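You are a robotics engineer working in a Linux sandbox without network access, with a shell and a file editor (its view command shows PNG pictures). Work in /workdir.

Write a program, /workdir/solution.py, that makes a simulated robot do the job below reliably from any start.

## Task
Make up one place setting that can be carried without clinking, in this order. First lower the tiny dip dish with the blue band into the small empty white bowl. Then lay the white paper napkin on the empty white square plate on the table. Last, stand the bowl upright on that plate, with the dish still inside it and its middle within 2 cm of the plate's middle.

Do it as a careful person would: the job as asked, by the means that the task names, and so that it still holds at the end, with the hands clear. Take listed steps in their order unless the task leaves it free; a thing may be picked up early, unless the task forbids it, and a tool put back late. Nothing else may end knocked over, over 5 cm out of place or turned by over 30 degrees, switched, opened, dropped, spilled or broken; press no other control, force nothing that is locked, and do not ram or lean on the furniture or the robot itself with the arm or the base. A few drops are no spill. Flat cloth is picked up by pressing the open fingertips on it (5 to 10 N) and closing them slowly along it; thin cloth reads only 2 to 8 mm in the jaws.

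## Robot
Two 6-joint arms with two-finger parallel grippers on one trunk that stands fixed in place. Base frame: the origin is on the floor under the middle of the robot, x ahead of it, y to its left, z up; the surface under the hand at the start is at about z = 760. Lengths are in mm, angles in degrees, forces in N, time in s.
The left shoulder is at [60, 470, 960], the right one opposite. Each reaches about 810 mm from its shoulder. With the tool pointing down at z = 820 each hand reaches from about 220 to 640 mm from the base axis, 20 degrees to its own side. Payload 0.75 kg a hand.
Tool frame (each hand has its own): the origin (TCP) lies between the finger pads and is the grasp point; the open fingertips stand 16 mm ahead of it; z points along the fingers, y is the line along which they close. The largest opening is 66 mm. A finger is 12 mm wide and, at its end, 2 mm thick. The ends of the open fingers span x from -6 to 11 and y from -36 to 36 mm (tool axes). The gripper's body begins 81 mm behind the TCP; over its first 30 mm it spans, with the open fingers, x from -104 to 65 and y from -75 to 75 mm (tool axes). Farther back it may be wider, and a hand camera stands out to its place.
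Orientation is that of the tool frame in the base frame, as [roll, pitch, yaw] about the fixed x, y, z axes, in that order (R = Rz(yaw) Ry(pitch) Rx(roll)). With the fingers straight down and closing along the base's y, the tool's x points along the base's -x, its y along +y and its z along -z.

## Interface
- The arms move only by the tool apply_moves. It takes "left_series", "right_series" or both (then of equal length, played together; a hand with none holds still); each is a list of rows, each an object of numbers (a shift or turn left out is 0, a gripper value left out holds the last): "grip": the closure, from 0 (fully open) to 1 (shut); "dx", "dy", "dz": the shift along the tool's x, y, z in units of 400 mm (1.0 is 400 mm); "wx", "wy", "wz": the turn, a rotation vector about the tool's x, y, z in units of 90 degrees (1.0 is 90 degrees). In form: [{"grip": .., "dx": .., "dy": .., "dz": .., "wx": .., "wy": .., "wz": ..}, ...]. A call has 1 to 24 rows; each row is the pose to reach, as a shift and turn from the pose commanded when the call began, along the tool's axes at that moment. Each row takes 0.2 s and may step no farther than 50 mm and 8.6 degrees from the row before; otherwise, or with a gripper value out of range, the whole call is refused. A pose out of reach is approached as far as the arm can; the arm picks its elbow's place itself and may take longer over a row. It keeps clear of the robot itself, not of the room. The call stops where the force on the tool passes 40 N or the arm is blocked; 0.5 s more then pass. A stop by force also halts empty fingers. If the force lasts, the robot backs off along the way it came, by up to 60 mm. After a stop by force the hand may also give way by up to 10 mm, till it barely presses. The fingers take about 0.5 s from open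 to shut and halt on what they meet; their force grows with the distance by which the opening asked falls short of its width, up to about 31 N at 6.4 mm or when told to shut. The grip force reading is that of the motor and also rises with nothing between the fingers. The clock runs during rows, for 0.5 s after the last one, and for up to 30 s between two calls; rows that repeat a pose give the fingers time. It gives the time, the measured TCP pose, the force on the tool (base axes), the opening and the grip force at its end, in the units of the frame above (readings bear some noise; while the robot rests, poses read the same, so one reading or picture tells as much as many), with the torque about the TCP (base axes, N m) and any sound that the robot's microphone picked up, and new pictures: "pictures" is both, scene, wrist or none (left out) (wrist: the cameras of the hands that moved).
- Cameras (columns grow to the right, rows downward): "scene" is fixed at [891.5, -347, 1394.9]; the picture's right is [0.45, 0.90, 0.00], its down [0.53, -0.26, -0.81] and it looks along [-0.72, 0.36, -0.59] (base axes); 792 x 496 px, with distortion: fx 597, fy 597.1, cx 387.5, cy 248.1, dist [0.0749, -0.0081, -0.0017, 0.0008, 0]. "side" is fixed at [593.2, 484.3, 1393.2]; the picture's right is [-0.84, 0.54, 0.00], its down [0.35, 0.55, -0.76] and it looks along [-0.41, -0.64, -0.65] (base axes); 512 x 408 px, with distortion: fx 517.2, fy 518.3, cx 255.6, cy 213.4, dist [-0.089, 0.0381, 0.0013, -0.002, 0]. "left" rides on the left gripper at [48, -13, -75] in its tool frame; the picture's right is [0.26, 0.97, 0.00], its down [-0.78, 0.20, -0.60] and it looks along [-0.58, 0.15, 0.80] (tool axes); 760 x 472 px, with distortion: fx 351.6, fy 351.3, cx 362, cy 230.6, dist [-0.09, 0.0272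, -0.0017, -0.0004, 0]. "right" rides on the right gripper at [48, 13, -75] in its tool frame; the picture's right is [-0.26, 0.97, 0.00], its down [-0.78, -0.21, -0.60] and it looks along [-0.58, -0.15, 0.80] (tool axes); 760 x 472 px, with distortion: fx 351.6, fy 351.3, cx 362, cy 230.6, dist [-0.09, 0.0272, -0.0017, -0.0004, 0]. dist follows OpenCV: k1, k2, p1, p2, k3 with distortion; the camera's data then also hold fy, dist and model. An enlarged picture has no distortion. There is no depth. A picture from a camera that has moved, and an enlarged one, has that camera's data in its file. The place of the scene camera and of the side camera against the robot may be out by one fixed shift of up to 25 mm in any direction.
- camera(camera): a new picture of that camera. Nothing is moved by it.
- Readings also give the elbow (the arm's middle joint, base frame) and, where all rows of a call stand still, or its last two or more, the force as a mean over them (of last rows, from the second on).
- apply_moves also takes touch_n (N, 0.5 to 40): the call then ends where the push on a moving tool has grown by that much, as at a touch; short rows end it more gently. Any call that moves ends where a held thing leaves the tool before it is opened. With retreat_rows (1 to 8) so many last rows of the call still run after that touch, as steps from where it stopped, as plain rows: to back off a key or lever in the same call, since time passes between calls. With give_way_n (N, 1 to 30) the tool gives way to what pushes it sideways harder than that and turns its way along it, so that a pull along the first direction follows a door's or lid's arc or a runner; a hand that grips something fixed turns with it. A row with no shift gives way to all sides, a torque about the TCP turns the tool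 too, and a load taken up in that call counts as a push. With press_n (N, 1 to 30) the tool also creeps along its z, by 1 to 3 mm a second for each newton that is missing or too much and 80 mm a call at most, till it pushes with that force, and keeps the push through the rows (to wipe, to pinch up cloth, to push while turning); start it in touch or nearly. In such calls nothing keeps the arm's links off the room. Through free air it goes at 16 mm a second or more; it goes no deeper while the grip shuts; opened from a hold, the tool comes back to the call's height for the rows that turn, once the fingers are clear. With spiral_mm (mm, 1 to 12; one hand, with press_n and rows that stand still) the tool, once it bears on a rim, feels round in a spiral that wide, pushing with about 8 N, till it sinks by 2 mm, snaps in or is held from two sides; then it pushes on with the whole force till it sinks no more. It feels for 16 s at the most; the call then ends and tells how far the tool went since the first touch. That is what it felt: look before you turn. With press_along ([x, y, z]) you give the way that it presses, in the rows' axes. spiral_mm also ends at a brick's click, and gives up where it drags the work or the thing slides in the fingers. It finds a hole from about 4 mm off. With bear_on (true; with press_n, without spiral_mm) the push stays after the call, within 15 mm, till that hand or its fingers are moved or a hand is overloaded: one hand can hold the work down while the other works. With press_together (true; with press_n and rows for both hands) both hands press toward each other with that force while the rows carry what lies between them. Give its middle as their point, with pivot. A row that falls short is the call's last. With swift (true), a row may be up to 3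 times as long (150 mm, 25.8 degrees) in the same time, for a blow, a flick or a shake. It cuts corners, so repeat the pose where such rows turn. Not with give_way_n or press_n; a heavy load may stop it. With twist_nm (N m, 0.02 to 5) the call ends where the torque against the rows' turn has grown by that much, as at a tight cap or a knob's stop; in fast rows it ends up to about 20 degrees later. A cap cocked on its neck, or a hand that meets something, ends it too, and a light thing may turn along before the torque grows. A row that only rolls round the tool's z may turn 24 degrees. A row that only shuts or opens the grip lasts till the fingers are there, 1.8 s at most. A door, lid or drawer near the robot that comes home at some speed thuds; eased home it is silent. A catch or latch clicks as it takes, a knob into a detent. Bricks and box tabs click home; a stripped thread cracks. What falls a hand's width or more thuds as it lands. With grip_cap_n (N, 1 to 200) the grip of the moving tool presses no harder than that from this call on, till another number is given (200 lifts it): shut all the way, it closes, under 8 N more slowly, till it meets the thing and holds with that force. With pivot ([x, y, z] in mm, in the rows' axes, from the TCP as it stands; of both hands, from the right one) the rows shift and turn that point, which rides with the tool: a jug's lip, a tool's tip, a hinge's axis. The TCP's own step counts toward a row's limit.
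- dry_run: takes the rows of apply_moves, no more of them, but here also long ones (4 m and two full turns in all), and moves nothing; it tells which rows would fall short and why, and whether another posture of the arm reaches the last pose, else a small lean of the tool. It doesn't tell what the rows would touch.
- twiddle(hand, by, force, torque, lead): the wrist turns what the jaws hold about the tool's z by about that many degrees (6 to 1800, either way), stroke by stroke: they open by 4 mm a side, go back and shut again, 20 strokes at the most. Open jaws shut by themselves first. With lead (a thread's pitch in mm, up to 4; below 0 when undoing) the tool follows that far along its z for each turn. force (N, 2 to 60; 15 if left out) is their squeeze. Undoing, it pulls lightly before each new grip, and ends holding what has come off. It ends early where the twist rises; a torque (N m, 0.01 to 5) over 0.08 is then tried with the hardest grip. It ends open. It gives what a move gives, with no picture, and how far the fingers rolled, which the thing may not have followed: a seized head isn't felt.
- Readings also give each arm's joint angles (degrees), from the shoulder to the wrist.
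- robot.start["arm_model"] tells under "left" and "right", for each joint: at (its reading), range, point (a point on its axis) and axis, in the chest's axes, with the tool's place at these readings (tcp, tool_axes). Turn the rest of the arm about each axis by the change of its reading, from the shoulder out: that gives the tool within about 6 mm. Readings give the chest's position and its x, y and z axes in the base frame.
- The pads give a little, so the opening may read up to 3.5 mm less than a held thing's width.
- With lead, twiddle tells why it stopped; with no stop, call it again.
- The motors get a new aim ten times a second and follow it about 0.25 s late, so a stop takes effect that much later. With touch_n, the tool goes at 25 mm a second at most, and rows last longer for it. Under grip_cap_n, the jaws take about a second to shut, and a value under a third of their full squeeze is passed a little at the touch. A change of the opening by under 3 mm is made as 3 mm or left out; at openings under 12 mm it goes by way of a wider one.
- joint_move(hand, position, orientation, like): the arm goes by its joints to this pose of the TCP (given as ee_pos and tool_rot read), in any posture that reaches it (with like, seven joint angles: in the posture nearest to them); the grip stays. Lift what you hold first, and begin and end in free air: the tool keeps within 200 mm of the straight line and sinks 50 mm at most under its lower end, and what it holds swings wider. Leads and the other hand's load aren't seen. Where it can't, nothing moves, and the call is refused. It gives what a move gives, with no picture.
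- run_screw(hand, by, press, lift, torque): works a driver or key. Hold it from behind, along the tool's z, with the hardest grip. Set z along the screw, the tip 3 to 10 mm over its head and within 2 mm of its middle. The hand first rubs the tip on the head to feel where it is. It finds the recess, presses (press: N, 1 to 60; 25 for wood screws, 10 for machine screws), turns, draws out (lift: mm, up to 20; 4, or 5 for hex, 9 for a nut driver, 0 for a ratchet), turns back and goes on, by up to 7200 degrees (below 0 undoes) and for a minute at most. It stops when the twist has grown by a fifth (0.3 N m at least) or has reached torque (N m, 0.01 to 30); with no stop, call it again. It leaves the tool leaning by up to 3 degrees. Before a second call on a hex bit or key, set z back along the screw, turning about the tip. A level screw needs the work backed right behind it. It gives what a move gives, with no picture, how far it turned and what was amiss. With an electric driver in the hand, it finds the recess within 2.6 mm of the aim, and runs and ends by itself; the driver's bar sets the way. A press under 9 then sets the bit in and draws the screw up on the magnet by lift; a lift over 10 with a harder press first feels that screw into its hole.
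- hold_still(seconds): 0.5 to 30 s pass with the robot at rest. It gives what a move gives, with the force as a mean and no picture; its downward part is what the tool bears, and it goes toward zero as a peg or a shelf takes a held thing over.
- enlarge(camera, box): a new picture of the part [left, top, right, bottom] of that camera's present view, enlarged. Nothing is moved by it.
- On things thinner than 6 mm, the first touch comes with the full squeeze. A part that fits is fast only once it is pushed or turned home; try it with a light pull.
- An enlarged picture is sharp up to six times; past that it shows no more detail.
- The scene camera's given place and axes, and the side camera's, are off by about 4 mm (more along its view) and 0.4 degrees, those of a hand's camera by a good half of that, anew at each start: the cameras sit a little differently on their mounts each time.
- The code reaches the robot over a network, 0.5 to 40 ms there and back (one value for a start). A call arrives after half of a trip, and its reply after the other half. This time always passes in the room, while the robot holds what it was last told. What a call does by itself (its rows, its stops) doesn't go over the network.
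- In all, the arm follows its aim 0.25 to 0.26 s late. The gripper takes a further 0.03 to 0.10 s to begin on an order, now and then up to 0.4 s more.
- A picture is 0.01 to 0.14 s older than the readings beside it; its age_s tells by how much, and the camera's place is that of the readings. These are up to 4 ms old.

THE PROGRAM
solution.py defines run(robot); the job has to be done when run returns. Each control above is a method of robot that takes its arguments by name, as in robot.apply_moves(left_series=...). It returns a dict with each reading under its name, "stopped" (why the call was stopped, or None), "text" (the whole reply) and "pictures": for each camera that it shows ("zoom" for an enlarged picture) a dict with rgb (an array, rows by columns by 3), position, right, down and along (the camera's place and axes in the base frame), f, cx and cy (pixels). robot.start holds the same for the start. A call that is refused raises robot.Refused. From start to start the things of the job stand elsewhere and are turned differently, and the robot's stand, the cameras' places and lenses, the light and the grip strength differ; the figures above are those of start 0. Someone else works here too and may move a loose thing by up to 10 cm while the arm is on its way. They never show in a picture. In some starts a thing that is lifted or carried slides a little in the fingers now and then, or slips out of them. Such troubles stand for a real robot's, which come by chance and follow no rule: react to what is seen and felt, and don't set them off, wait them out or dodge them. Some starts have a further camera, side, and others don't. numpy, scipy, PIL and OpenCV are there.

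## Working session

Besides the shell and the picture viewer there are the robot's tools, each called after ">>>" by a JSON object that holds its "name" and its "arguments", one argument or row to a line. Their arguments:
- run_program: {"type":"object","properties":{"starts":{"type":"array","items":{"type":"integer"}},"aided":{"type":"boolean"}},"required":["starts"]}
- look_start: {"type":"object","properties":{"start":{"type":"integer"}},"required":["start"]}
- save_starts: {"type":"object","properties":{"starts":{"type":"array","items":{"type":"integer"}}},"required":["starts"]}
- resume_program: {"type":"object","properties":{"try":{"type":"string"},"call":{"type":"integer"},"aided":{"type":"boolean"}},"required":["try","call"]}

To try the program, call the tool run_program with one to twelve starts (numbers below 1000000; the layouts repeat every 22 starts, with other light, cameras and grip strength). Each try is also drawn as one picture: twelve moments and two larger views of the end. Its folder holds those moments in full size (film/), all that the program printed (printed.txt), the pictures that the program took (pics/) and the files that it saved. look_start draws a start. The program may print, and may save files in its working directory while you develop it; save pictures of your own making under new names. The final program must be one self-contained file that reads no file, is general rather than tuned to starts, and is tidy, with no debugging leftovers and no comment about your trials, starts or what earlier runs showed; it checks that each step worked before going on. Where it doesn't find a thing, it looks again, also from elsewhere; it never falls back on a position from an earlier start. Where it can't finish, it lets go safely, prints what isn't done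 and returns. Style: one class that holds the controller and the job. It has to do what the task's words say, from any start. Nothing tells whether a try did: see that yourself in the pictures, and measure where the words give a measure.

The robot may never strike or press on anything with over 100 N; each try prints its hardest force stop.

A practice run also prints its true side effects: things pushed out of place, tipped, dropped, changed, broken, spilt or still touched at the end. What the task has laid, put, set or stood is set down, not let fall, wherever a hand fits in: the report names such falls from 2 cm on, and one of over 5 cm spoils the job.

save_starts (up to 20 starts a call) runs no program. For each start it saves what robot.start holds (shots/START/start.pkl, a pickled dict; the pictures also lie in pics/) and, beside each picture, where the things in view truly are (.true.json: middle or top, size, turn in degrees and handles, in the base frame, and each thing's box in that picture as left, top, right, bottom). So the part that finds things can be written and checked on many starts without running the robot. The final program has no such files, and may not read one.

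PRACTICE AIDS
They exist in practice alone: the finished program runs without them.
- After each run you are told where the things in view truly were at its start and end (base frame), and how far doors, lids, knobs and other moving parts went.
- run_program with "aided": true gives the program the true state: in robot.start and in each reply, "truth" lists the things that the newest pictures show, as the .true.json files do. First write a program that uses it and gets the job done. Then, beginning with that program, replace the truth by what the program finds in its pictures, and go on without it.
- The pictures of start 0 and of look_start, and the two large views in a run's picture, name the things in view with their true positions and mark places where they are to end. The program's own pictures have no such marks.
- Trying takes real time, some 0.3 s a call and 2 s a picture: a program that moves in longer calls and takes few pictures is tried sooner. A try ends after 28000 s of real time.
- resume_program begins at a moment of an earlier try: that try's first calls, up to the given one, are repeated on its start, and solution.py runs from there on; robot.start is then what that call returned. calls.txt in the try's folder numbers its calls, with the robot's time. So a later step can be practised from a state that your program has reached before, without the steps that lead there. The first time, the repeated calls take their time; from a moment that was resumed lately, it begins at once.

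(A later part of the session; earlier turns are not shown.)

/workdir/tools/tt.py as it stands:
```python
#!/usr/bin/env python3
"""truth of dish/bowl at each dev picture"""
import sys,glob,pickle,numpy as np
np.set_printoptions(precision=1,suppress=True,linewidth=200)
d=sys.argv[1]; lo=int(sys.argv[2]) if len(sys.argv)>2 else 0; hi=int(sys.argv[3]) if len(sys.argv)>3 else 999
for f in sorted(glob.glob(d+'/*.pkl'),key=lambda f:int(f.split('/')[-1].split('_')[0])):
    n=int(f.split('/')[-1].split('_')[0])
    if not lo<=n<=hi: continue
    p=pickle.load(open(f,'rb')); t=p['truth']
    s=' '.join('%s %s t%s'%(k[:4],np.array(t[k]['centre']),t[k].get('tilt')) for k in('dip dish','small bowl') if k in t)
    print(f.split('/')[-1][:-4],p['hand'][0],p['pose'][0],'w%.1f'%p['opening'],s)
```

View /workdir/view/a.png

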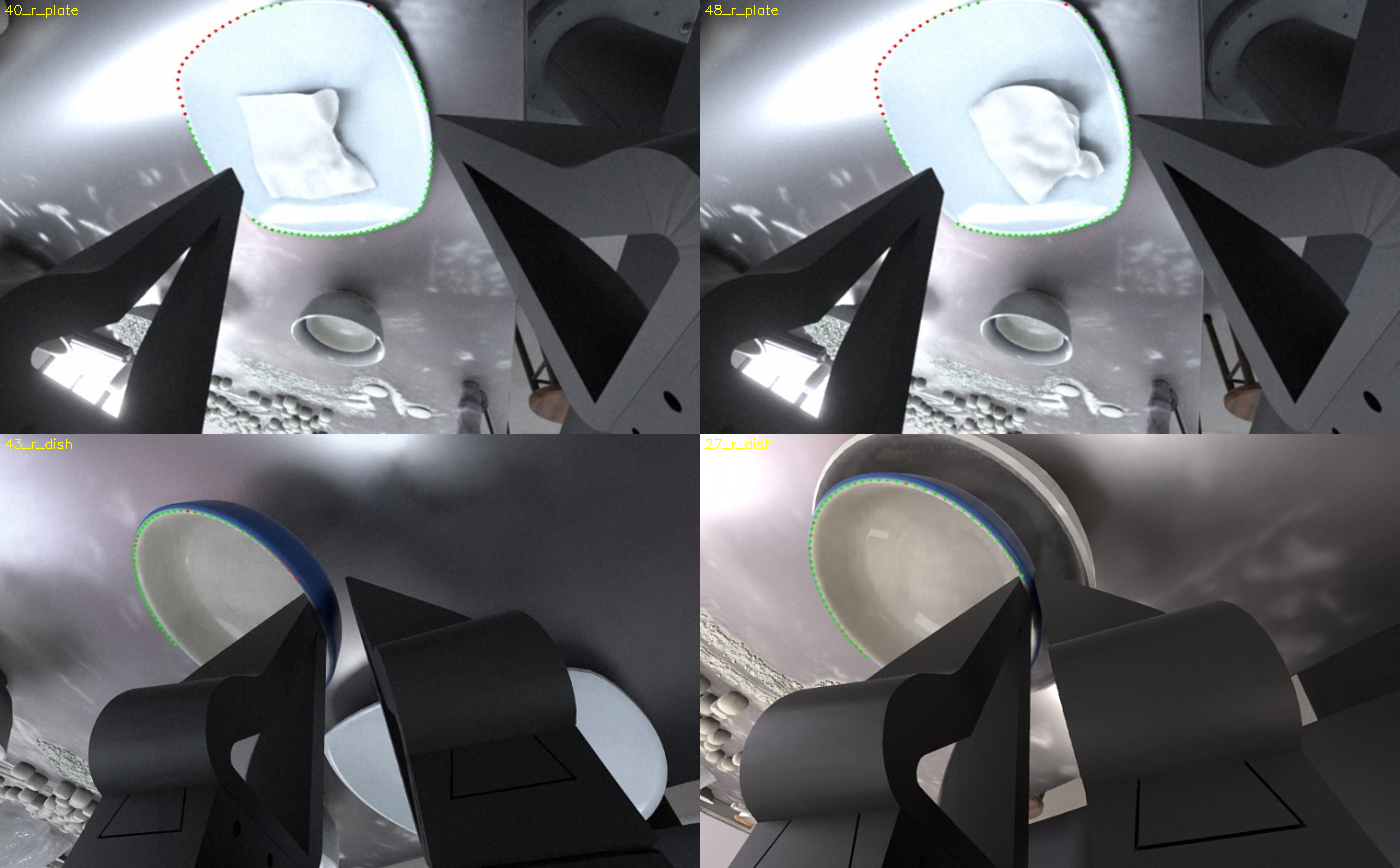

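```bash
cd /workdir && tools/lg runs/029_start14/log.txt | sed -n '/take bowl/,/release/p'; sed -n 70,80p runs/029_start14/calls.txt; tools/tt.py runs/029_start14 38 44;  tools/lg runs/029_start6/log.txt | sed -n '/stand_bowl/,/release/p' | sed -n '/take bowl/,/lower_bowl/p'; sed -n 106,114p runs/029_start6/calls.txt; tools/tt.py runs/029_start6 52 58
cat > solution.py <<'E'
import numpy as np
def run(robot):
    def tr(tag):
        r=robot.camera(camera='right'); T={t['name']:t for t in r['truth']}
        d,b=T['dip dish'],T['small bowl']
        print(tag,np.array(d['centre'])-b['centre'],d.get('tilt'),d['yaw'],'|',b['centre'],b.get('tilt'),b['yaw'])
    tr('a')
    for w in (16,12,8,4.5,0):
        r=robot.apply_moves(right_series=[{'grip':1-w/66}]*2); tr('w%s %s %s'%(w,r['right_grip_width'],r['right_gripper_force']))
    for k in range(2):
        robot.apply_moves(right_series=[{'dz':-7/400},{'dz':-14/400}]); tr('c%d'%k)
E
```

```text
[69 t111] right take bowl
 42_r_dish b0.00 s0.90 v0.93 [406.3 -4.4 801.8] lean 1.6 T:dish [407 1 786] tilt 0
 43_r_bowl b0.86 s0.86 v0.73 [408.1 -5. 816.9] lean 1.0 T:bowl [407 1 788] tilt 0
 44_r_bowl b0.00 s0.78 v0.69 [408.9 -4.7 817.8] lean 0.1 T:bowl [407 1 788] tilt 0
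 rim_in_fingers [1.7 13.1] w 20.9
 45_r_bowl b0.00 s0.79 v0.52 [412.1 -10.6 852.7] lean 2.1 T:bowl [411 -5 823] tilt 2
 rim_in_fingers [0.5 14.4] w 2.9
 held [8.2 -51.3 12.9] [3.9 -21.7 -97.5] gf 32.7
 46_scene_plate b0.96 s0.96 v1.00 [389.9 -199.3 785.9] lean 0.2 T:plate [400 -215 770] tilt 0
[78 t122] right lower_bowl 
 47_r_bowl b0.00 s0.72 v0.56 [398.7 -218.5 852.1] lean 0.4 T:bowl [400 -214 823] tilt 1
 rim_in_fingers [0.6 14.2] w 2.5
 held [7.3 -51.4 13.2] [3.9 -21.9 -97.5] gf 33.3
 48_scene_plate b0.80 s0.80 v1.00 [389.7 -199.2 785.8] lean 0.3 T:plate [400 -215 770] tilt 0
 49_r_plate b0.00 s0.22 v0.10 [397.3 -220.1 779.6] lean 0.0 T:plate [400 -215 770] tilt 0
 touch_down 0.09059286393517141 w 2.5
 50_scene_plate b0.89 s0.89 v1.00 [389.9 -199.4 786.1] lean 0.3 T:plate [400 -215 770] tilt 0
[86 t133] right release 
70 113.7 s apply_moves
71 113.7 s camera
72 115.3 s apply_moves
73 117.1 s apply_moves
74 117.1 s camera
75 119.7 s apply_moves
76 121.5 s apply_moves
77 121.5 s camera
78 122.1 s camera
79 125.4 s apply_moves
80 125.4 s camera
38_scene_plate r [ 311.5 -269.   915.9] w65.9 dip  [407.   1. 786.] t0 smal [407.   1. 788.] t0
39_side_plate r [ 311.5 -269.   915.9] w65.9 dip  [407.   1. 786.] t0 smal [407.   1. 788.] t0
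40_r_bowl r [343.  -53.8 903. ] w65.9 dip  [407.   1. 786.] t0 smal [407.   1. 788.] t0
41_r_dish r [343.  -53.8 903. ] w65.9 dip  [407.   1. 786.] t0 smal [407.   1. 788.] t0
42_r_dish r [343.  -53.8 903. ] w65.9 dip  [407.   1. 786.] t0 smal [407.   1. 788.] t0
43_r_bowl r [353.5 -25.1 847.6] w20.9 dip  [407.   1. 786.] t0 smal [407.   1. 788.] t0
44_r_bowl r [360.1 -22.4 820.6] w20.9 dip  [407.   1. 786.] t0 smal [407.   1. 788.] t0
[105 t170] right take bowl
 51_r_dish b0.00 s0.87 v0.99 [412.1 39.2 797.5] lean 1.2 T:dish [415 31 786] tilt 0
 52_r_bowl b0.77 s0.77 v0.71 [414.1 43.2 811.3] lean 0.3 T:bowl [415 31 788] tilt 0
 53_r_bowl b0.00 s0.71 v0.68 [413.5 42.8 811.5] lean 0.1 T:bowl [415 31 788] tilt 0
 rim_in_fingers [1.7 13.6] w 20.9
 54_r_bowl b0.00 s0.84 v0.52 [416.9 42.4 843. ] lean 0.5 T:bowl [416 31 821] tilt 0
 rim_in_fingers [0.6 12.2] w 2.8
 held [1.3 -52.1 15.4] [0.8 -22.5 -97.4] gf 25.0
 55_scene_plate b0.47 s0.47 v1.00 [335.3 -150.7 781.3] lean 0.3 T:plate [332 -162 770] tilt 0
[114 t180] right lower_bowl 
106 172.4 s apply_moves
107 172.5 s camera
108 174.1 s apply_moves
109 175.8 s apply_moves
110 175.9 s camera
111 178.4 s apply_moves
112 180.1 s apply_moves
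113 180.2 s camera
114 180.8 s camera
52_r_bowl r [369.1   1.  842.3] w20.9 dip  [415.  31. 786.] t0 smal [415.  31. 788.] t0
53_r_bowl r [376.    7.3 814. ] w20.9 dip  [415.  31. 786.] t0 smal [415.  31. 788.] t0
54_r_bowl r [376.4   6.4 846. ] w2.8 dip  [421.  33. 822.] t20 smal [416.  31. 821.] t0
55_scene_plate r [376.4   6.4 846. ] w2.8 dip  [422.  33. 823.] t20 smal [416.  31. 822.] t1
56_r_bowl r [ 283.7 -142.2  856.1] w2.5 dip  [ 331. -160.  829.] t20 smal [ 326. -158.  828.] t0
57_scene_plate r [ 283.7 -142.2  856.1] w2.5 dip  [ 331. -160.  829.] t20 smal [ 325. -158.  828.] t0
58_r_plate r [ 283.7 -142.2  856.1] w2.5 dip  [ 331. -160.  829.] t20 smal [ 325. -158.  828.] t0
```

>>> {"name": "resume_program", "arguments": {
  "try": "029_start14",
  "call": 74,
  "aided": true
}}

```text
start 14: the program ran to its end; ended at 125 s after 15 calls; force stops 0; side effects: rice bowl is still touched; picture: runs/030_start14/film.png
truly, at the start (base frame, mm): dip dish middle [661.0, -161.0, 775.0], turned -14.0 degrees; small bowl middle [406.0, 1.0, 788.0], turned -83.0 degrees; paper napkin middle [390.0, -440.0, 761.0], its own corners [[329.0, -405.0, 760.0], [349.0, -497.0, 760.0], [445.0, -479.0, 760.0], [427.0, -386.0, 761.0]], 100% lying open; plate at the table edge middle [415.0, -214.0, 770.0], turned -178.0 degrees; wrapper roller handle middle [259.0, 170.0, 817.0], turned to -0.0 degrees (shut 0.0, open 30.0); dough disc middle [412.0, 228.0, 765.0]; wrapper roller middle [241.0, 294.0, 780.0], turned to 0.0 degrees (shut 0.0, open 360.0); dough disc middle [347.0, 305.0, 765.0]; dumpling middle [705.0, -434.0, 774.0]; flour bowl middle [727.0, 33.0, 790.0], turned -90.0 degrees; dumpling middle [714.0, -507.0, 773.0]; dumpling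 middle [743.0, -428.0, 773.0]; teaspoon middle [500.0, -680.0, 767.0], turned -10.0 degrees
truly, at the end (base frame, mm): dip dish middle [409.0, -13.0, 793.0], turned -43.0 degrees; small bowl middle [408.0, -11.0, 794.0], turned -91.0 degrees; paper napkin middle [406.0, -215.0, 771.0], its own corners [[350.0, -183.0, 770.0], [365.0, -251.0, 791.0], [453.0, -261.0, 771.0], [447.0, -166.0, 771.0]], 92% lying open; plate at the table edge middle [400.0, -215.0, 770.0], turned -179.0 degrees; wrapper roller handle middle [259.0, 170.0, 817.0], turned to -0.0 degrees (shut 0.0, open 30.0); wrapper roller swivel middle [226.0, 429.0, 781.0], turned to 0.0 degrees (shut 0.0, open 360.0); dough disc middle [412.0, 228.0, 765.0]; wrapper roller middle [241.0, 294.0, 780.0], turned to 0.0 degrees (shut 0.0, open 360.0); dough disc middle [347.0, 305.0, 765.0]; finished dumpling wrapper middle [331.0, 638.0, 769.0], its own corners [[302.0, 668.0, 769.0], [303.0, 610.0, 769.0], [361.0, 608.0, 770.0], [360.0, 667.0, 769.0]], 100% lying open; finished dumpling wrapper middle [336.0, 644.0, 770.0], its own corners [[308.0, 673.0, 770.0], [308.0, 617.0, 770.0], [365.0, 615.0, 770.0], [364.0, 672.0, 771.0]], 100% lying open; plate of wrappers middle [327.0, 654.0, 770.0], turned -88.0 degrees; finished dumpling wrapper middle [329.0, 660.0, 772.0], its own corners [[298.0, 691.0, 770.0], [298.0, 630.0, 772.0], [361.0, 628.0, 771.0], [360.0, 690.0, 772.0]], 100% lying open; finished dumpling wrapper middle [373.0, 645.0, 774.0], its own corners [[346.0, 673.0, 776.0], [345.0, 618.0, 773.0], [404.0, 622.0, 776.0], [401.0, 673.0, 775.0]], 100% lying open; finished dumpling wrapper middle [316.0, 681.0, 771.0], its own corners [[288.0, 710.0, 772.0], [285.0, 652.0, 770.0], [347.0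, 656.0, 772.0], [346.0, 709.0, 771.0]], 100% lying open; finished dumpling wrapper middle [358.0, 701.0, 772.0], its own corners [[331.0, 731.0, 775.0], [331.0, 669.0, 770.0], [388.0, 676.0, 771.0], [388.0, 728.0, 779.0]], 100% lying open
truly, parts that move: wrapper roller handle turns from 0 (shut) to 30 (open) degrees: -0 at the start, -0 to -0 on the way, -0 at the end; wrapper roller turns from 0 (shut) to 360 (open) degrees: 0 at the start, 0 to 0 on the way, 0 at the end; wrapper roller swivel turns from 0 (shut) to 360 (open) degrees: 0 at the start, 0 to 0 on the way, 0 at the end
a [ 0.  0. -2.] 0 -31.0 | [407.0, 1.0, 788.0] 0 -82.0
w16 15.8 0.0 [ 0.  0. -2.] 0 -31.0 | [407.0, 1.0, 788.0] 0 -82.0
w12 11.5 0.3 [ 0.  0. -2.] 0 -31.0 | [407.0, 1.0, 788.0] 0 -82.0
w8 7.6 0.8 [ 0.  0. -2.] 0 -31.0 | [409.0, 2.0, 788.0] 0 -83.0
w4.5 4.7 1.9 [ 0.  0. -2.] 0 -33.0 | [412.0, 2.0, 788.0] 0 -85.0
w0 2.9 33.3 [ 1. -2. -1.] 4 -43.0 | [414.0, -2.0, 789.0] 3 -91.0
c0 [ 1. -2. -1.] 5 -43.0 | [412.0, -5.0, 789.0] 2 -91.0
c1 [ 1. -2. -1.] 5 -43.0 | [408.0, -11.0, 794.0] 1 -91.0
```

>>> {"name": "resume_program", "arguments": {
  "try": "029_start6",
  "call": 110,
  "aided": true
}}

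```text
start 6: the program ran to its end; ended at 183 s after 15 calls; force stops 0; side effects: rice bowl is still touched; picture: runs/031_start6/film.png
truly, at the start (base frame, mm): dip dish middle [568.0, -110.0, 775.0], turned -129.0 degrees; small bowl middle [422.0, 139.0, 788.0], turned -149.0 degrees; paper napkin middle [390.0, -340.0, 761.0], its own corners [[329.0, -305.0, 760.0], [349.0, -397.0, 760.0], [445.0, -379.0, 760.0], [427.0, -286.0, 761.0]], 100% lying open; plate at the table edge middle [340.0, -160.0, 770.0], turned -71.0 degrees; wrapper roller handle middle [259.0, 270.0, 817.0], turned to -0.0 degrees (shut 0.0, open 30.0); dough disc middle [412.0, 328.0, 765.0]; wrapper roller middle [241.0, 394.0, 780.0], turned to 0.0 degrees (shut 0.0, open 360.0); dough disc middle [347.0, 405.0, 765.0]; dumpling middle [705.0, -334.0, 774.0]; flour bowl middle [727.0, 133.0, 790.0], turned -90.0 degrees
truly, at the end (base frame, mm): dip dish middle [411.0, 24.0, 787.0], turned -104.0 degrees; small bowl middle [411.0, 24.0, 789.0], turned -155.0 degrees; paper napkin middle [352.0, -151.0, 772.0], its own corners [[286.0, -132.0, 773.0], [323.0, -212.0, 778.0], [413.0, -178.0, 776.0], [361.0, -102.0, 771.0]], 95% lying open; plate at the table edge middle [332.0, -162.0, 770.0], turned -70.0 degrees; wrapper roller middle [241.0, 394.0, 780.0], turned to 0.0 degrees (shut 0.0, open 360.0); wrapper roller swivel middle [226.0, 529.0, 781.0], turned to 0.0 degrees (shut 0.0, open 360.0); dough disc middle [347.0, 405.0, 765.0]; wrapper roller handle middle [259.0, 270.0, 817.0], turned to -0.0 degrees (shut 0.0, open 30.0); dough disc middle [412.0, 328.0, 765.0]; dough piece middle [552.0, 471.0, 772.0]; dough piece middle [566.0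, 497.0, 773.0]; flour bowl middle [727.0, 133.0, 790.0], turned -90.0 degrees; finished dumpling wrapper middle [331.0, 738.0, 769.0], its own corners [[302.0, 768.0, 769.0], [303.0, 710.0, 769.0], [361.0, 708.0, 770.0], [360.0, 767.0, 769.0]], 100% lying open; finished dumpling wrapper middle [336.0, 744.0, 770.0], its own corners [[308.0, 773.0, 770.0], [308.0, 717.0, 770.0], [365.0, 715.0, 770.0], [364.0, 772.0, 771.0]], 100% lying open; finished dumpling wrapper middle [373.0, 745.0, 774.0], its own corners [[346.0, 773.0, 776.0], [345.0, 718.0, 773.0], [404.0, 722.0, 776.0], [401.0, 773.0, 775.0]], 100% lying open; plate of wrappers middle [327.0, 754.0, 770.0], turned -88.0 degrees
truly, parts that move: wrapper roller handle turns from 0 (shut) to 30 (open) degrees: -0 at the start, -0 to -0 on the way, -0 at the end; wrapper roller turns from 0 (shut) to 360 (open) degrees: 0 at the start, 0 to 0 on the way, 0 at the end; wrapper roller swivel turns from 0 (shut) to 360 (open) degrees: 0 at the start, 0 to 0 on the way, 0 at the end
a [ 0.  0. -2.] 0 -101.0 | [415.0, 31.0, 788.0] 0 -153.0
w16 16.1 0.0 [ 0.  0. -2.] 0 -101.0 | [415.0, 31.0, 788.0] 0 -153.0
w12 12.0 0.1 [ 0.  0. -2.] 0 -101.0 | [415.0, 30.0, 788.0] 0 -153.0
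w8 9.0 2.8 [0. 0. 3.] 7 -103.0 | [416.0, 30.0, 788.0] 0 -154.0
w4.5 3.9 0.3 [ 0.  0. -2.] 0 -103.0 | [419.0, 31.0, 788.0] 0 -155.0
w0 2.5 24.9 [ 0.  0. -2.] 1 -104.0 | [419.0, 31.0, 789.0] 1 -155.0
c0 [ 0.  0. -2.] 2 -104.0 | [418.0, 30.0, 789.0] 2 -155.0
c1 [ 0.  0. -2.] 1 -104.0 | [411.0, 24.0, 789.0] 1 -155.0
```

```bash
cd /workdir && ls && wc -l src/*.py && cat src/job.py
```

```text
__pycache__
pics
runs
shots
solution.py
src
start0
tools
view
    87 src/arm.py
   125 src/arm_old.py
    82 src/arm_v1.py
    86 src/dev.py
    24 src/exp_lag.py
    28 src/exp_lev.py
    18 src/exp_nap.py
    35 src/exp_rel.py
    31 src/exp_wipe.py
   696 src/job.py
   614 src/job_v1.py
   689 src/job_v2.py
   712 src/job_v3.py
   376 src/vision.py
   237 src/vision_old.py
   367 src/vision_v2.py
  4207 total


# Degrees by which the walls of the dish and the bowl lean outwards at the rim.
WALL = 13.5
PINCH_DEPTH = {"dish": 13.0, "bowl": 13.0}
SAFE_DEPTH = 5.0
PINCH_OPENING = {"dish": 24.0, "bowl": 21.0}
NAPKIN_OPENING = 32.0
NAPKIN_BITE = 5.0
# Both fingertips have to bear for the paper to fold; each new pinch leans the tool a little differently.
NAPKIN_TILTS = (0.0, -2.0, 1.5)
# The way on which the napkin stays taut as it is laid: how far ahead of its end, how high, and the fingers' lean.
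NAPKIN_ARC = ((80, 125, 20), (80, 82, 20), (48, 70, 15), (20, 48, 8), (0, 22, 0))
# Height of a carried thing's foot over the table.
CARRY = 33.0
# How deep under the bowl's rim a fingertip has room beside the dish.
FINGER_ROOM = 11.5
# Height of the bowl's rim over the plate's, when it stands on the napkin.
BOWL_ON_PLATE = HEIGHT["bowl"] - PLATE_DEPTH
# How far from its shoulder a hand takes and puts things with ease.
TAKE_REACH = 690.0
PUT_REACH = 645.0
SURE = {"dish": 0.45, "bowl": 0.45, "plate": 0.45, "napkin": 0.35}
ROUNDS = 20


class PlaceSetting:
    """Puts the dish into the bowl, the napkin on the plate, and the bowl on the napkin."""

    def __init__(self, robot):
        self.robot = robot
        self.readings = robot.start
        self.fixed = [name for name in ("scene", "side") if name in robot.start["pictures"]]
        self.command = {hand: self.read_pose(hand) for hand in SHOULDER}
        self.anchored = {hand: False for hand in SHOULDER}
        self.skew = {hand: np.eye(3) for hand in SHOULDER}
        self.more_sag = {hand: np.zeros(len(SAG)) for hand in SHOULDER}
        self.more_friction = {hand: np.zeros(len(SAG)) for hand in SHOULDER}
        self.hand = "right"
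        self.held = None
        self.place = {}
        self.lost = set()
        self.stood = []
        self.ruled_out = {kind: [] for kind in HEIGHT}
        self.marks = {}
        self.pinches = 0
        self.thick_sides = []
        self.done = [False, False, False]

    def setback(self, what, *lost):
        """The error for a step that has not gone as it should; lost names things to be looked for anew."""
        self.lost.update(lost)
        return RuntimeError(what)

    # ---- Moving the hand that is at work

    def read_pose(self, hand=None):
        hand = hand or self.hand
        axes = Rotation.from_euler("xyz", self.readings[hand + "_tool_rot"], degrees=True).as_matrix()
        return np.array(self.readings[hand + "_ee_pos"], float), axes

    def pose(self):
        """The tool's pose, with the slant taken out that its camera has shown against level rims."""
        position, axes = self.read_pose()
        return position, self.skew[self.hand] @ axes

    def model(self):
        return self.robot.start["arm_model"][self.hand]

    def joints(self):
        return np.array(self.readings[self.hand + "_joint angles"], float)

    def opening(self):
        return self.readings[self.hand + "_grip_width"]

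    def lead(self, pose, joints, way):
        """The command that brings the tool to a pose, with each joint going its way (1, -1, or 0 for at rest)."""
        reach = apart(pose[0] - pose[1][:, 2] * WRIST_TO_TCP, SHOULDER[self.hand])
        here, slopes = kinematics(self.model(), joints)
        sag = SAG + SAG_PER_MM * reach + self.more_sag[self.hand]
        if self.held:
            sag += GIVE[self.held["kind"]] * slopes[2]
        friction = FRICTION + FRICTION_PER_MM * reach + self.more_friction[self.hand]
        return moved(pose, twist(here, kinematics(self.model(), joints + sag + friction * way)[0]))

    def resting(self):
        """The command under which the tool stays where it is."""
        return self.lead(self.read_pose(), self.joints(), 0)

    def anchor(self):
        """Gives the command outright: after a stop or a press it is known only roughly."""
        position, axes = self.command[self.hand] = self.resting()
        self.readings = self.robot.joint_move(
            hand=self.hand, position=position.tolist(), like=self.joints().tolist(),
            orientation=Rotation.from_matrix(axes).as_euler("xyz", degrees=True).tolist())
        self.anchored[self.hand] = True

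    def play(self, poses, openings=None, **options):
        """Plays commanded poses as rows. Returns whether a touch that was asked for ended them."""
        steps, last = [], self.command[self.hand]
        for index, pose in enumerate(poses):
            change = twist(last, pose)
            parts = int(max(np.linalg.norm(change[:3]) / 48, np.linalg.norm(change[3:]) / 8.4)) + 1
            steps += [(moved(last, change * (part + 1) / parts), index) for part in range(parts)]
            last = pose
        for first in range(0, len(steps), 24):
            origin, frame = self.command[self.hand]
            rows = []
            for (position, axes), index in steps[first:first + 24]:
                values = np.r_[frame.T @ (position - origin) / 400, turn_vector(frame.T @ axes) / 90]
                rows.append(dict(zip(ROW_KEYS, map(float, values))))
                if openings is not None:
                    rows[-1]["grip"] = float(np.clip(1 - openings[index] / FULL_OPENING, 0, 1))
            self.readings = self.robot.apply_moves(**{self.hand + "_series": rows}, **options)
            stopped, short = self.readings["stopped"], "out of reach" in self.readings["text"]
            self.command[self.hand] = position, axes
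            if stopped or short or "press_n" in options:
                self.command[self.hand], self.anchored[self.hand] = self.read_pose(), False
            if stopped and "touch_n" in options and "held thing" not in stopped:
                return True
            if stopped or short:
                raise self.setback(stopped or "a pose was out of reach")
        return False

    def follow(self, goals, opening=None, step=35.0, free=True):
        """Takes the tool through poses; the command leads each joint by what holds that joint back.

        Where the hand ends free of all touch, what is left of its lag corrects the lead of later moves.
        """
        hand, model = self.hand, self.model()
        if not self.anchored[hand] and self.read_pose()[0][2] > TABLE + 100:
            self.anchor()
        joints, last = self.joints(), self.read_pose()
        way, farthest, commands = np.zeros(len(joints)), joints, []
        for position, axes in goals:
            for index, pose in enumerate(path(hand, last, (position, self.skew[hand].T @ axes), step)):
                ahead = joints_after(model, joints, twist(last, pose))
                going = (np.abs(ahead - farthest) > 0.1) | ((ahead - farthest) * way > 0)
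                way, farthest = np.where(going, np.sign(ahead - farthest), way), np.where(going, ahead, farthest)
                if index == 0:
                    commands.append(self.lead(last, joints, way))
                commands.append(self.lead(pose, ahead, way))
                joints, last = ahead, pose
        self.play(commands, None if opening is None else [opening] * len(commands))
        if free and self.anchored[hand]:
            lag = np.clip(joints_after(model, self.joints(), twist(self.read_pose(), last)) - self.joints(), -0.6, 0.6)
            self.more_sag[hand] += 0.35 * lag * np.abs(way)
            self.more_friction[hand] = np.clip(self.more_friction[hand] + 0.2 * lag * way, -0.8 * FRICTION, 0.6)

    def move(self, position, axes=None, **options):
        self.follow([(position, self.pose()[1] if axes is None else axes)], **options)

    def settle(self, position, axes, **options):
        """A move that is made good till the tool stands close to the pose."""
        self.move(position, axes, **options)
        for _ in range(2):
            if np.linalg.norm(self.pose()[0] - position) > 2.5:
                self.move(position, axes, step=3)

    def travel(self, position, axes, opening):
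        """Takes the empty hand to a pose, on a way above all that stands on the table."""
        here, frame = self.pose()
        if here[2] < TABLE + 105 and apart(here, position) > 5:
            self.move(within_reach(self.hand, np.r_[here[:2], TABLE + 120], frame), step=20)
        self.move(within_reach(self.hand, position, axes), axes, opening=opening)

    def touch_down(self, position, axes, beyond):
        """Lowers the tool till it bears. Returns how far above the position that was, or None."""
        self.move(position + UP * 9, axes, step=4, free=False)
        origin, frame = self.command[self.hand]
        way_down = max(self.pose()[0][2] - position[2], 0) + beyond + 8
        poses = [(origin - UP * depth, frame) for depth in np.linspace(0, way_down, 25)[1:]]
        return self.pose()[0][2] - position[2] if self.play(poses, touch_n=4) else None

    def grip(self, *openings, **options):
        """Works the fingers while the tool stays put."""
        self.play([self.read_pose() if "press_n" in options else self.resting()] * len(openings), openings, **options)

    def park(self):
        position = SHOULDER[self.hand] * [1, 0.96, 1] + [220, 0, 60]
        if np.linalg.norm(self.pose()[0] - position) > 40:
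            self.travel(position, tool_axes(self.hand, np.array([1.0, 0, 0]), 0), FULL_OPENING)

    def use(self, hand):
        if hand != self.hand:
            self.park()
            self.hand = hand

    def park_both(self):
        self.use("left" if self.hand == "right" else "right")
        self.park()

    # ---- Seeing

    def picture(self, name=None):
        """A picture from a fixed camera, or from the hand at work without its fingers."""
        cam = prepare(self.robot.camera(camera=name or self.hand)["pictures"][name or self.hand])
        return cam if name else hide(turned(cam, self.skew[self.hand], self.pose()[0]),
                                     finger_solids(*self.pose(), self.opening()))

    def standing(self, kind):
        """A thing's last place, at the height that its rim has on the table or on the plate."""
        place = self.place[kind]
        on_plate = kind != "plate" and "plate" in self.place and apart(place, self.place["plate"]) < 70
        return np.r_[place[:2], TABLE + HEIGHT[kind] + on_plate * (HEIGHT["plate"] - PLATE_DEPTH)]

    def likeliest(self, cams, kind):
        """The place on which pictures agree best for a thing, or None."""
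        near = self.place.get(kind)
        areas = [((480, y), 400) for y in (-400, 400)] if near is None else [(near[:2], 220)]
        seen = [[thing for middle, reach in areas
                 for thing in spot(cam, kind, np.r_[middle, TABLE + HEIGHT[kind]], reach, 30, 1.5, near is None)
                 if thing["belief"] > 0.15 and min(apart(thing["middle"], s) for s in SHOULDER.values()) < 820
                 and all(apart(thing["middle"], wrong) > 60 for wrong in self.ruled_out[kind])] for cam in cams]
        best, place = 0.3, None
        for thing in sum(seen, []):
            alike = [[other for other in things if apart(other["middle"], thing["middle"]) < 50] for things in seen]
            alike = [max(things, key=lambda other: other["belief"]) for things in alike if things]
            weights = np.array([other["belief"] for other in alike])
            if weights.sum() > best:
                best, place = weights.sum(), np.average([other["middle"] for other in alike], 0, weights ** 2)
        return None if place is None else np.r_[place[:2], TABLE + HEIGHT[kind]]

    def survey(self):
        """Finds the lost things roughly: with the fixed cameras, and failing that with the hands' from high up."""
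        self.park_both()
        views = [None] + [(hand, bearing) for hand in ("right", "left") for bearing in (35, 0, 65, -35)]
        for view in views:
            if view is None:
                cams = [self.picture(name) for name in self.fixed]
            else:
                self.use(view[0])
                heading = turn(UP * -CAMERA_SIDE[self.hand] * view[1]) @ [1, 0, 0]
                self.travel(SHOULDER[self.hand] + heading * 400 + UP * 90, tool_axes(self.hand, heading, 10), FULL_OPENING)
                cams = [self.picture()]
            for kind in sorted(self.lost):
                place = self.likeliest(cams, kind)
                if place is not None:
                    self.place[kind] = place
                    self.lost.remove(kind)
            if not self.lost:
                return
        for kind in self.lost:
            self.place.pop(kind, None)
            self.ruled_out[kind] = []
        raise self.setback("found no " + " and no ".join(sorted(self.lost)))

    def sight(self, kind, reach):
        """The thing as the hand's camera shows it within reach of its last place, or None."""
        cam, flat = self.picture(), kind == "napkin"
        things = spot(cam, kind, self.standing(kind), reach, 13, 0.5 if flat else 3.0, flat)
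        if not things or things[0]["belief"] < SURE[kind]:
            return None
        thing = dict(things[0], cam=cam)
        if not flat and lean_of(thing["axes"]) < 8:
            fix, position = swing(thing["axes"][:, 2], UP), self.pose()[0]
            self.skew[self.hand] = fix @ self.skew[self.hand]
            thing.update(middle=position + fix @ (thing["middle"] - position), axes=fix @ thing["axes"],
                         cam=turned(cam, fix, position))
        self.place[kind] = thing["middle"]
        return thing

    def find(self, kind):
        """Looks at a thing from above till it lies well in view."""
        higher = 0.0
        for _ in range(5):
            guess = self.standing(kind)
            heading = self.heading_at(guess)
            if kind in RINGS:
                axes = tool_axes(self.hand, heading, self.pinch_tilt(kind, guess))
                position = guess - heading * RADIUS[kind] - axes @ [-20, 0, 90]
            elif kind == "plate":
                axes = tool_axes(self.hand, heading, WALL)
                position = guess - heading * RADIUS["bowl"] - axes @ [-50, 0, 140]
            else:
                axes = tool_axes(self.hand, heading, 0)
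                position = guess - axes @ [-30, 0, 115]
            self.travel(position + UP * higher, axes, FULL_OPENING)
            thing = self.sight(kind, 140)
            if thing is None and higher:
                break
            if thing and not higher and apart(thing["middle"], guess) < 45:
                self.stood.append(thing["middle"])
                return thing
            higher = 0.0 if thing else 110.0
        self.ruled_out[kind].append(self.place[kind])
< truncated lines 314-435 >
..., 2]), []
        for aside in (0, 20, -20, 40, -40, 65, -65, 90):
            heading = turn(UP * CAMERA_SIDE[self.hand] * aside) @ self.heading_at(middle)
            axes = upright @ tool_axes(self.hand, heading, self.pinch_tilt(kind, middle))
            rim = middle - upright @ heading * (RADIUS[kind] - 2.0)
            depth, but = PINCH_DEPTH[kind], ("dish", kind, "napkin")
            cost = abs(aside) / 10 + 3 * apart(rim, within_reach(self.hand, rim, axes))
            cost += 3 * self.crowding(rim, axes, PINCH_OPENING[kind], *but)
            if kind == "dish":
                cost += 30 * any(heading @ side > np.cos(np.radians(12)) for side in self.thick_sides)
            if dish:
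                free = rim[2] - (dish["middle"] - swing(UP, dish["axes"][:, 2]) @ heading * RADIUS["dish"])[2] - 1
                depth = float(np.clip(free, 11, depth))
                cost += 2 * max(0, PINCH_DEPTH[kind] - free)
            options.append((cost, rim - axes[:, 2] * (FINGERTIP - depth), axes, depth))
        return min(options, key=lambda option: option[0])[1:]

    def straddle(self, vessel):
        """Brings the open fingers down astride a rim. Returns the vessel as it is seen from there."""
        kind = vessel["kind"]
        dish = dish_inside(vessel["cam"], vessel) if kind == "bowl" else None
        position, axes, depth = self.pinch_pose(vessel, dish)
        for _ in range(6):
            self.move(position - axes[:, 2] * (depth + 17), axes, opening=PINCH_OPENING[kind], step=15)
            closer = self.sight(kind, 100)
            if closer is None:
                raise self.setback(f"the {kind} is gone from under the fingers")
            shift, vessel = closer["middle"] - vessel["middle"], closer
            position = position + shift
            if np.linalg.norm(level(shift)) > 25:
                position, axes, depth = self.pinch_pose(vessel, None if dish is None else dish_inside(vessel["cam"], vessel))
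            if np.linalg.norm(level(shift)) > 8:
                continue
            self.settle(position - axes[:, 2] * (depth + 6), axes, step=4)
            self.move(position, axes, step=4, free=False)
            there = fit(self.picture(), kind, vessel["middle"], vessel["axes"], (5, 5, 2), 0.7)
            aside, reached = self.rim_in_fingers(there)
            if there["score"] > 0.4 and aside < 7 and abs(depth - reached) < 6:
                if depth - reached > 2:
                    origin, frame = self.command[self.hand]
                    self.play([(origin + axes[:, 2] * (depth - reached), frame)])
                return there
            self.move(self.pose()[0] - axes[:, 2] * (depth + 12), step=6, free=False)
        raise self.setback(f"the {kind}'s rim does not come between the fingers")

    def take(self, vessel):
        """Pinches the rim of the dish or the bowl that the hand is looking at, and lifts it a little."""
        kind, vessel = vessel["kind"], self.straddle(vessel)
        self.grip(16, 12, 8, 0, 0, 0, 0, 0, 0)
        if self.opening() < 0.8:
            raise self.setback(f"the fingers shut on no {kind}")
        position, axes = self.pose()
        if kind == "dish" and self.opening() > 6 and len(self.thick_sides) < 3:
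            self.thick_sides.append(unit(level(vessel["middle"] - position)))
            raise self.setback("the fingers stand too far apart on this side of the dish to fit into the bowl")
        self.held = {"kind": kind, "middle": axes.T @ (vessel["middle"] - position), "upright": axes.T @ vessel["axes"][:, 2]}
        rise = max(TABLE + CARRY + HEIGHT[kind] - self.standing(kind)[2], 20)
        self.move(within_reach(self.hand, position + UP * rise, axes), step=8)
        self.look_at_held(SAFE_DEPTH)

    def held_place(self):
        position, axes = self.pose()
        return position + axes @ self.held["middle"]

    def holding(self, middle):
        """The tool's pose that holds the rim level with its middle at a place."""
        axes = tool_axes(self.hand, self.heading_at(middle), WALL)
        axes = swing(axes @ self.held["upright"], UP) @ axes
        return middle - axes @ self.held["middle"], axes

    def carry(self, *middles, step=22.0, free=True):
        poses = [self.holding(middle) for middle in middles]
        self.follow([(within_reach(self.hand, position, axes), axes) for position, axes in poses], step=step, free=free)

    def release(self, *slacks):
        """Opens the fingers by so much and draws them out along the wall that they held."""
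        self.place[self.held["kind"]] = self.held_place()
        self.held = None
        self.grip(*(self.opening() + np.array(slacks)))
        position, axes = self.pose()
        self.move(position - axes[:, 2] * 34, step=5, free=False)

    def set_aside(self, hands):
        """Sets what is held down on a free part of the table."""
        kind = self.held["kind"]
        here = self.held_place()
        place = self.free_spot(kind, here, hands)
        if kind == "napkin":
            self.spread(place, unit(level(place - SHOULDER[self.hand])))
            return
        over_bowl = kind == "dish" and apart(here, self.place["bowl"]) < RADIUS["dish"] + RADIUS["bowl"]
        height = place[2] + (HEIGHT["bowl"] + 15 if over_bowl else CARRY)
        self.carry(np.r_[here[:2], height], np.r_[place[:2], height])
        self.touch_down(*self.holding(place), 25)
        self.release(5, 9, 13, 13)

    # ---- Handling the napkin

    def take_napkin(self, napkin):
        """Pinches an edge of the napkin between a finger on it and a finger beside it, and lifts it."""
        outwards = unit(level(napkin["middle"] - SHOULDER[self.hand]))
        sides = [turn(UP * quarter) @ unit(level(napkin["axes"][:, 0])) for quarter in (0, 90, 180, 270)]
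        heading = max(sides, key=lambda way: 10 * way @ outwards - 3 * self.crowding(
            napkin["middle"] - way * NAPKIN_HALF + UP * FINGERTIP, tool_axes(self.hand, way, 0), NAPKIN_OPENING, "napkin"))
        axes = tool_axes(self.hand, heading, NAPKIN_TILTS[self.pinches % len(NAPKIN_TILTS)])
        for _ in range(3):
            edge = napkin["middle"] - heading * (NAPKIN_HALF - NAPKIN_BITE)
            self.move(edge + UP * (FINGERTIP + 48), axes, opening=NAPKIN_OPENING, step=15)
            closer = [thing for thing in spot(self.picture(), "napkin", napkin["middle"], 40, 8, 0.5) if thing["score"] > 0.5]
            if not closer:
                raise self.setback("the napkin is gone from under the fingers")
            shift, napkin = closer[0]["middle"] - napkin["middle"], closer[0]
            if np.linalg.norm(level(shift)) < 15:
                break
        tips = edge + shift + UP * FINGERTIP
        self.settle(tips + UP * 26, axes, step=8)
        if self.touch_down(tips + UP * 4, axes, 16) is None:
            raise self.setback("the fingers met nothing under the napkin")
        self.pinches += 1
        self.grip(*[NAPKIN_OPENING] * 6, *np.linspace(NAPKIN_OPENING, 0, 12), 0, 0, 0, 0, press_n=6)
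        self.grip(0, 0)
        if self.opening() < 0.9:
            raise self.setback("the fingers shut on too little of the napkin")
        self.held = {"kind": "napkin", "middle": axes.T @ heading * (NAPKIN_HALF - NAPKIN_BITE)}
        self.move(self.pose()[0] + UP * 130 + heading * 20, step=10)
        if self.opening() < 0.4:
            raise self.setback("the napkin stayed behind")

    def spread(self, middle, heading, watched=None):
        """Draws the hanging napkin down and back so that it comes to lie about middle, and lets it go."""
        tips = middle - heading * (NAPKIN_HALF + 6) + UP * FINGERTIP
        arc = [(tips + heading * ahead + UP * height, tool_axes(self.hand, heading, tilt)) for ahead, height, tilt in NAPKIN_ARC]
        arc = [(within_reach(self.hand, position, axes), axes) for position, axes in arc]
        self.follow(arc[:1], step=18)
        if watched and self.has_moved(watched):
            return False
        self.follow(arc[1:], step=8)
        if watched and self.has_moved(watched):
            self.follow(arc[-2::-1], step=12)
            return False
        self.touch_down(tips + UP * 3, arc[-1][1], 16)
        self.place["napkin"], self.held = middle, None
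        self.grip(0, 0, 0, *np.linspace(0, NAPKIN_OPENING + 4, 12), *[NAPKIN_OPENING + 4] * 2, press_n=4)
        self.move(self.pose()[0] + UP * 90, step=10, free=False)
        return True

    # ---- The job. Each step first looks whether it is done, so a second call checks the first.

    def nest_dish(self):
        if not self.hand_for("dish", "bowl"):
            return False
        bowl = self.find("bowl")
        dish = dish_inside(bowl["cam"], bowl)
        if dish:
            self.place["dish"] = dish["middle"]
            return True
        if self.strain(self.hand, "dish", "bowl") > 15 and not self.hand_for("dish", "bowl"):
            return False
        self.mark("bowl")
        self.take(self.find("dish"))
        for _ in range(5):
            self.has_moved("bowl")
            if self.distance(self.hand, "bowl") > PUT_REACH + 20:
                raise self.setback("the bowl is out of reach")
            if self.lower_dish():
                return False
        raise self.setback("the dish does not get into the bowl", "bowl")

    def lower_dish(self):
        """Carries the dish low up to the bowl, over its rim and down. Returns whether it was let go there."""
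        bowl, here = self.place["bowl"], self.held_place()
        way, gap = unit(level(bowl - here)), RADIUS["bowl"] + RADIUS["dish"] + 25
        if apart(here, bowl) > gap + 20 and here[2] < bowl[2] + 20:
            self.carry(np.r_[(bowl - way * gap)[:2], here[2]])
            self.look_at_held(SAFE_DEPTH)
            if self.has_moved("bowl"):
                return False
        over = bowl + UP * (HEIGHT["dish"] + 15)
        self.carry(np.r_[self.held_place()[:2], over[2]], over)
        for heights, reach in (((42, 14), 25), ((0,), 5)):
            seen = glimpse(self.look_at_held(), "bowl", bowl, np.eye(3), reach)
            if seen is None:
                self.carry(np.r_[self.held_place()[:2], over[2]])
                return False
            self.place["bowl"] = bowl = seen["middle"]
            lowest = (bowl + self.heading_at(bowl) * (2.5 + self.opening() / 2)
                      + UP * np.clip(self.held["depth"] - FINGER_ROOM, -3, 3))
            self.carry(*[lowest + UP * height for height in heights], step=5 if heights[0] else 3, free=heights[0] > 0)
        if self.held_place()[2] > lowest[2] + 3.5:
            # The outer finger bears on the bowl and would tip it.
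            self.carry(lowest + UP * 5, step=3, free=False)
        self.release(5, 5, 5, 5)
        return True

    def lay_napkin(self):
        self.hand_for("napkin", "plate")
        plate = self.find("plate")
        if self.pinches:
            middle, size = paper_on(plate["cam"], plate)
            if size > 0.33 and apart(middle, plate["middle"]) < 45:
                return True
        self.mark("plate")
        self.take_napkin(self.find("napkin"))
        self.has_moved("plate")
        outwards = unit(level(self.place["plate"] - SHOULDER[self.hand]))
        heading = max((turn(UP * quarter) @ plate["axes"][:, 0] for quarter in (0, 90, 180, 270)),
                      key=lambda way: way @ outwards)
        for _ in range(5):
            if self.spread(self.place["plate"] - UP * PLATE_DEPTH, unit(level(heading)), "plate"):
                return False
        raise self.setback("the plate does not keep its place", "plate")

    def stand_bowl(self):
        if not self.hand_for("bowl", "plate"):
            return False
        plate = self.find("plate")
        seat = plate["middle"] + UP * BOWL_ON_PLATE
        bowls = spot(plate["cam"], "bowl", seat, 25, 6, 2.0)
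        if bowls and bowls[0]["belief"] > SURE["bowl"] and apart(bowls[0]["middle"], seat) < 15:
            if dish_inside(plate["cam"], bowls[0]):
                return True
        self.mark("plate")
        bowl = self.find("bowl")
        if not dish_inside(bowl["cam"], bowl):
            self.done[0] = False
            raise self.setback("the dish does not show in the bowl", "dish")
        self.take(bowl)
        for _ in range(5):
            self.has_moved("plate")
            if self.distance(self.hand, "plate") > PUT_REACH + 30:
                raise self.setback("the plate is out of reach")
            if self.lower_bowl(plate["axes"]):
                return False
        raise self.setback("the bowl does not come to stand on the plate", "plate")

    def lower_bowl(self, plate_axes):
        """Carries the bowl over the plate's middle and sets it down. Returns whether it was let go there."""
        over = self.place["plate"] + UP * (BOWL_ON_PLATE + 28)
        self.carry(np.r_[self.held_place()[:2], over[2]], over)
        cam = self.look_at_held()
        if self.has_moved("plate"):
            return False
        seen = glimpse(cam, "plate", self.place["plate"], plate_axes, 12)
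        if seen:
            self.place["plate"] = seen["middle"]
        position, axes = self.holding(self.place["plate"] + UP * BOWL_ON_PLATE)
        self.settle(position + UP * 20, axes, step=5)
        if self.touch_down(position, axes, 14) is None or self.has_moved("plate"):
            self.carry(self.held_place() + UP * 28, step=8)
            return False
        self.release(5, 8, 11, 11)
        return True

    def recover(self):
        """Frees the hand without letting anything fall."""
        if self.held and self.opening() > 0.4:
            self.set_aside({self.hand})
        elif self.held:
            self.place[self.held["kind"]], self.held = self.held_place(), None
        if self.pose()[0][2] < TABLE + 105:
            self.grip(*[max(self.opening(), 18)] * 3)
            self.move(self.pose()[0] - self.pose()[1][:, 2] * 35, step=8, free=False)

    def run(self):
        steps = ((self.nest_dish, "the dish is not in the bowl"), (self.lay_napkin, "the napkin is not on the plate"),
                 (self.stand_bowl, "the bowl does not stand in the middle of the plate"))
        self.lost, troubled = set(HEIGHT), False
        for left in range(ROUNDS + 3, 0, -1):
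            try:
                if troubled:
                    self.recover()
                    troubled = False
                if all(self.done) or left <= 3:
                    self.park_both()
                    break
                if self.lost:
                    self.survey()
                index = self.done.index(False)
                self.done[index] = steps[index][0]()
            except (RuntimeError, self.robot.Refused) as trouble:
                print("Setback:", trouble)
                troubled = True
        for done, (_, lack) in zip(self.done, steps):
            if not done:
                print("Not done:", lack)


def run(robot):
    PlaceSetting(robot).run()
```

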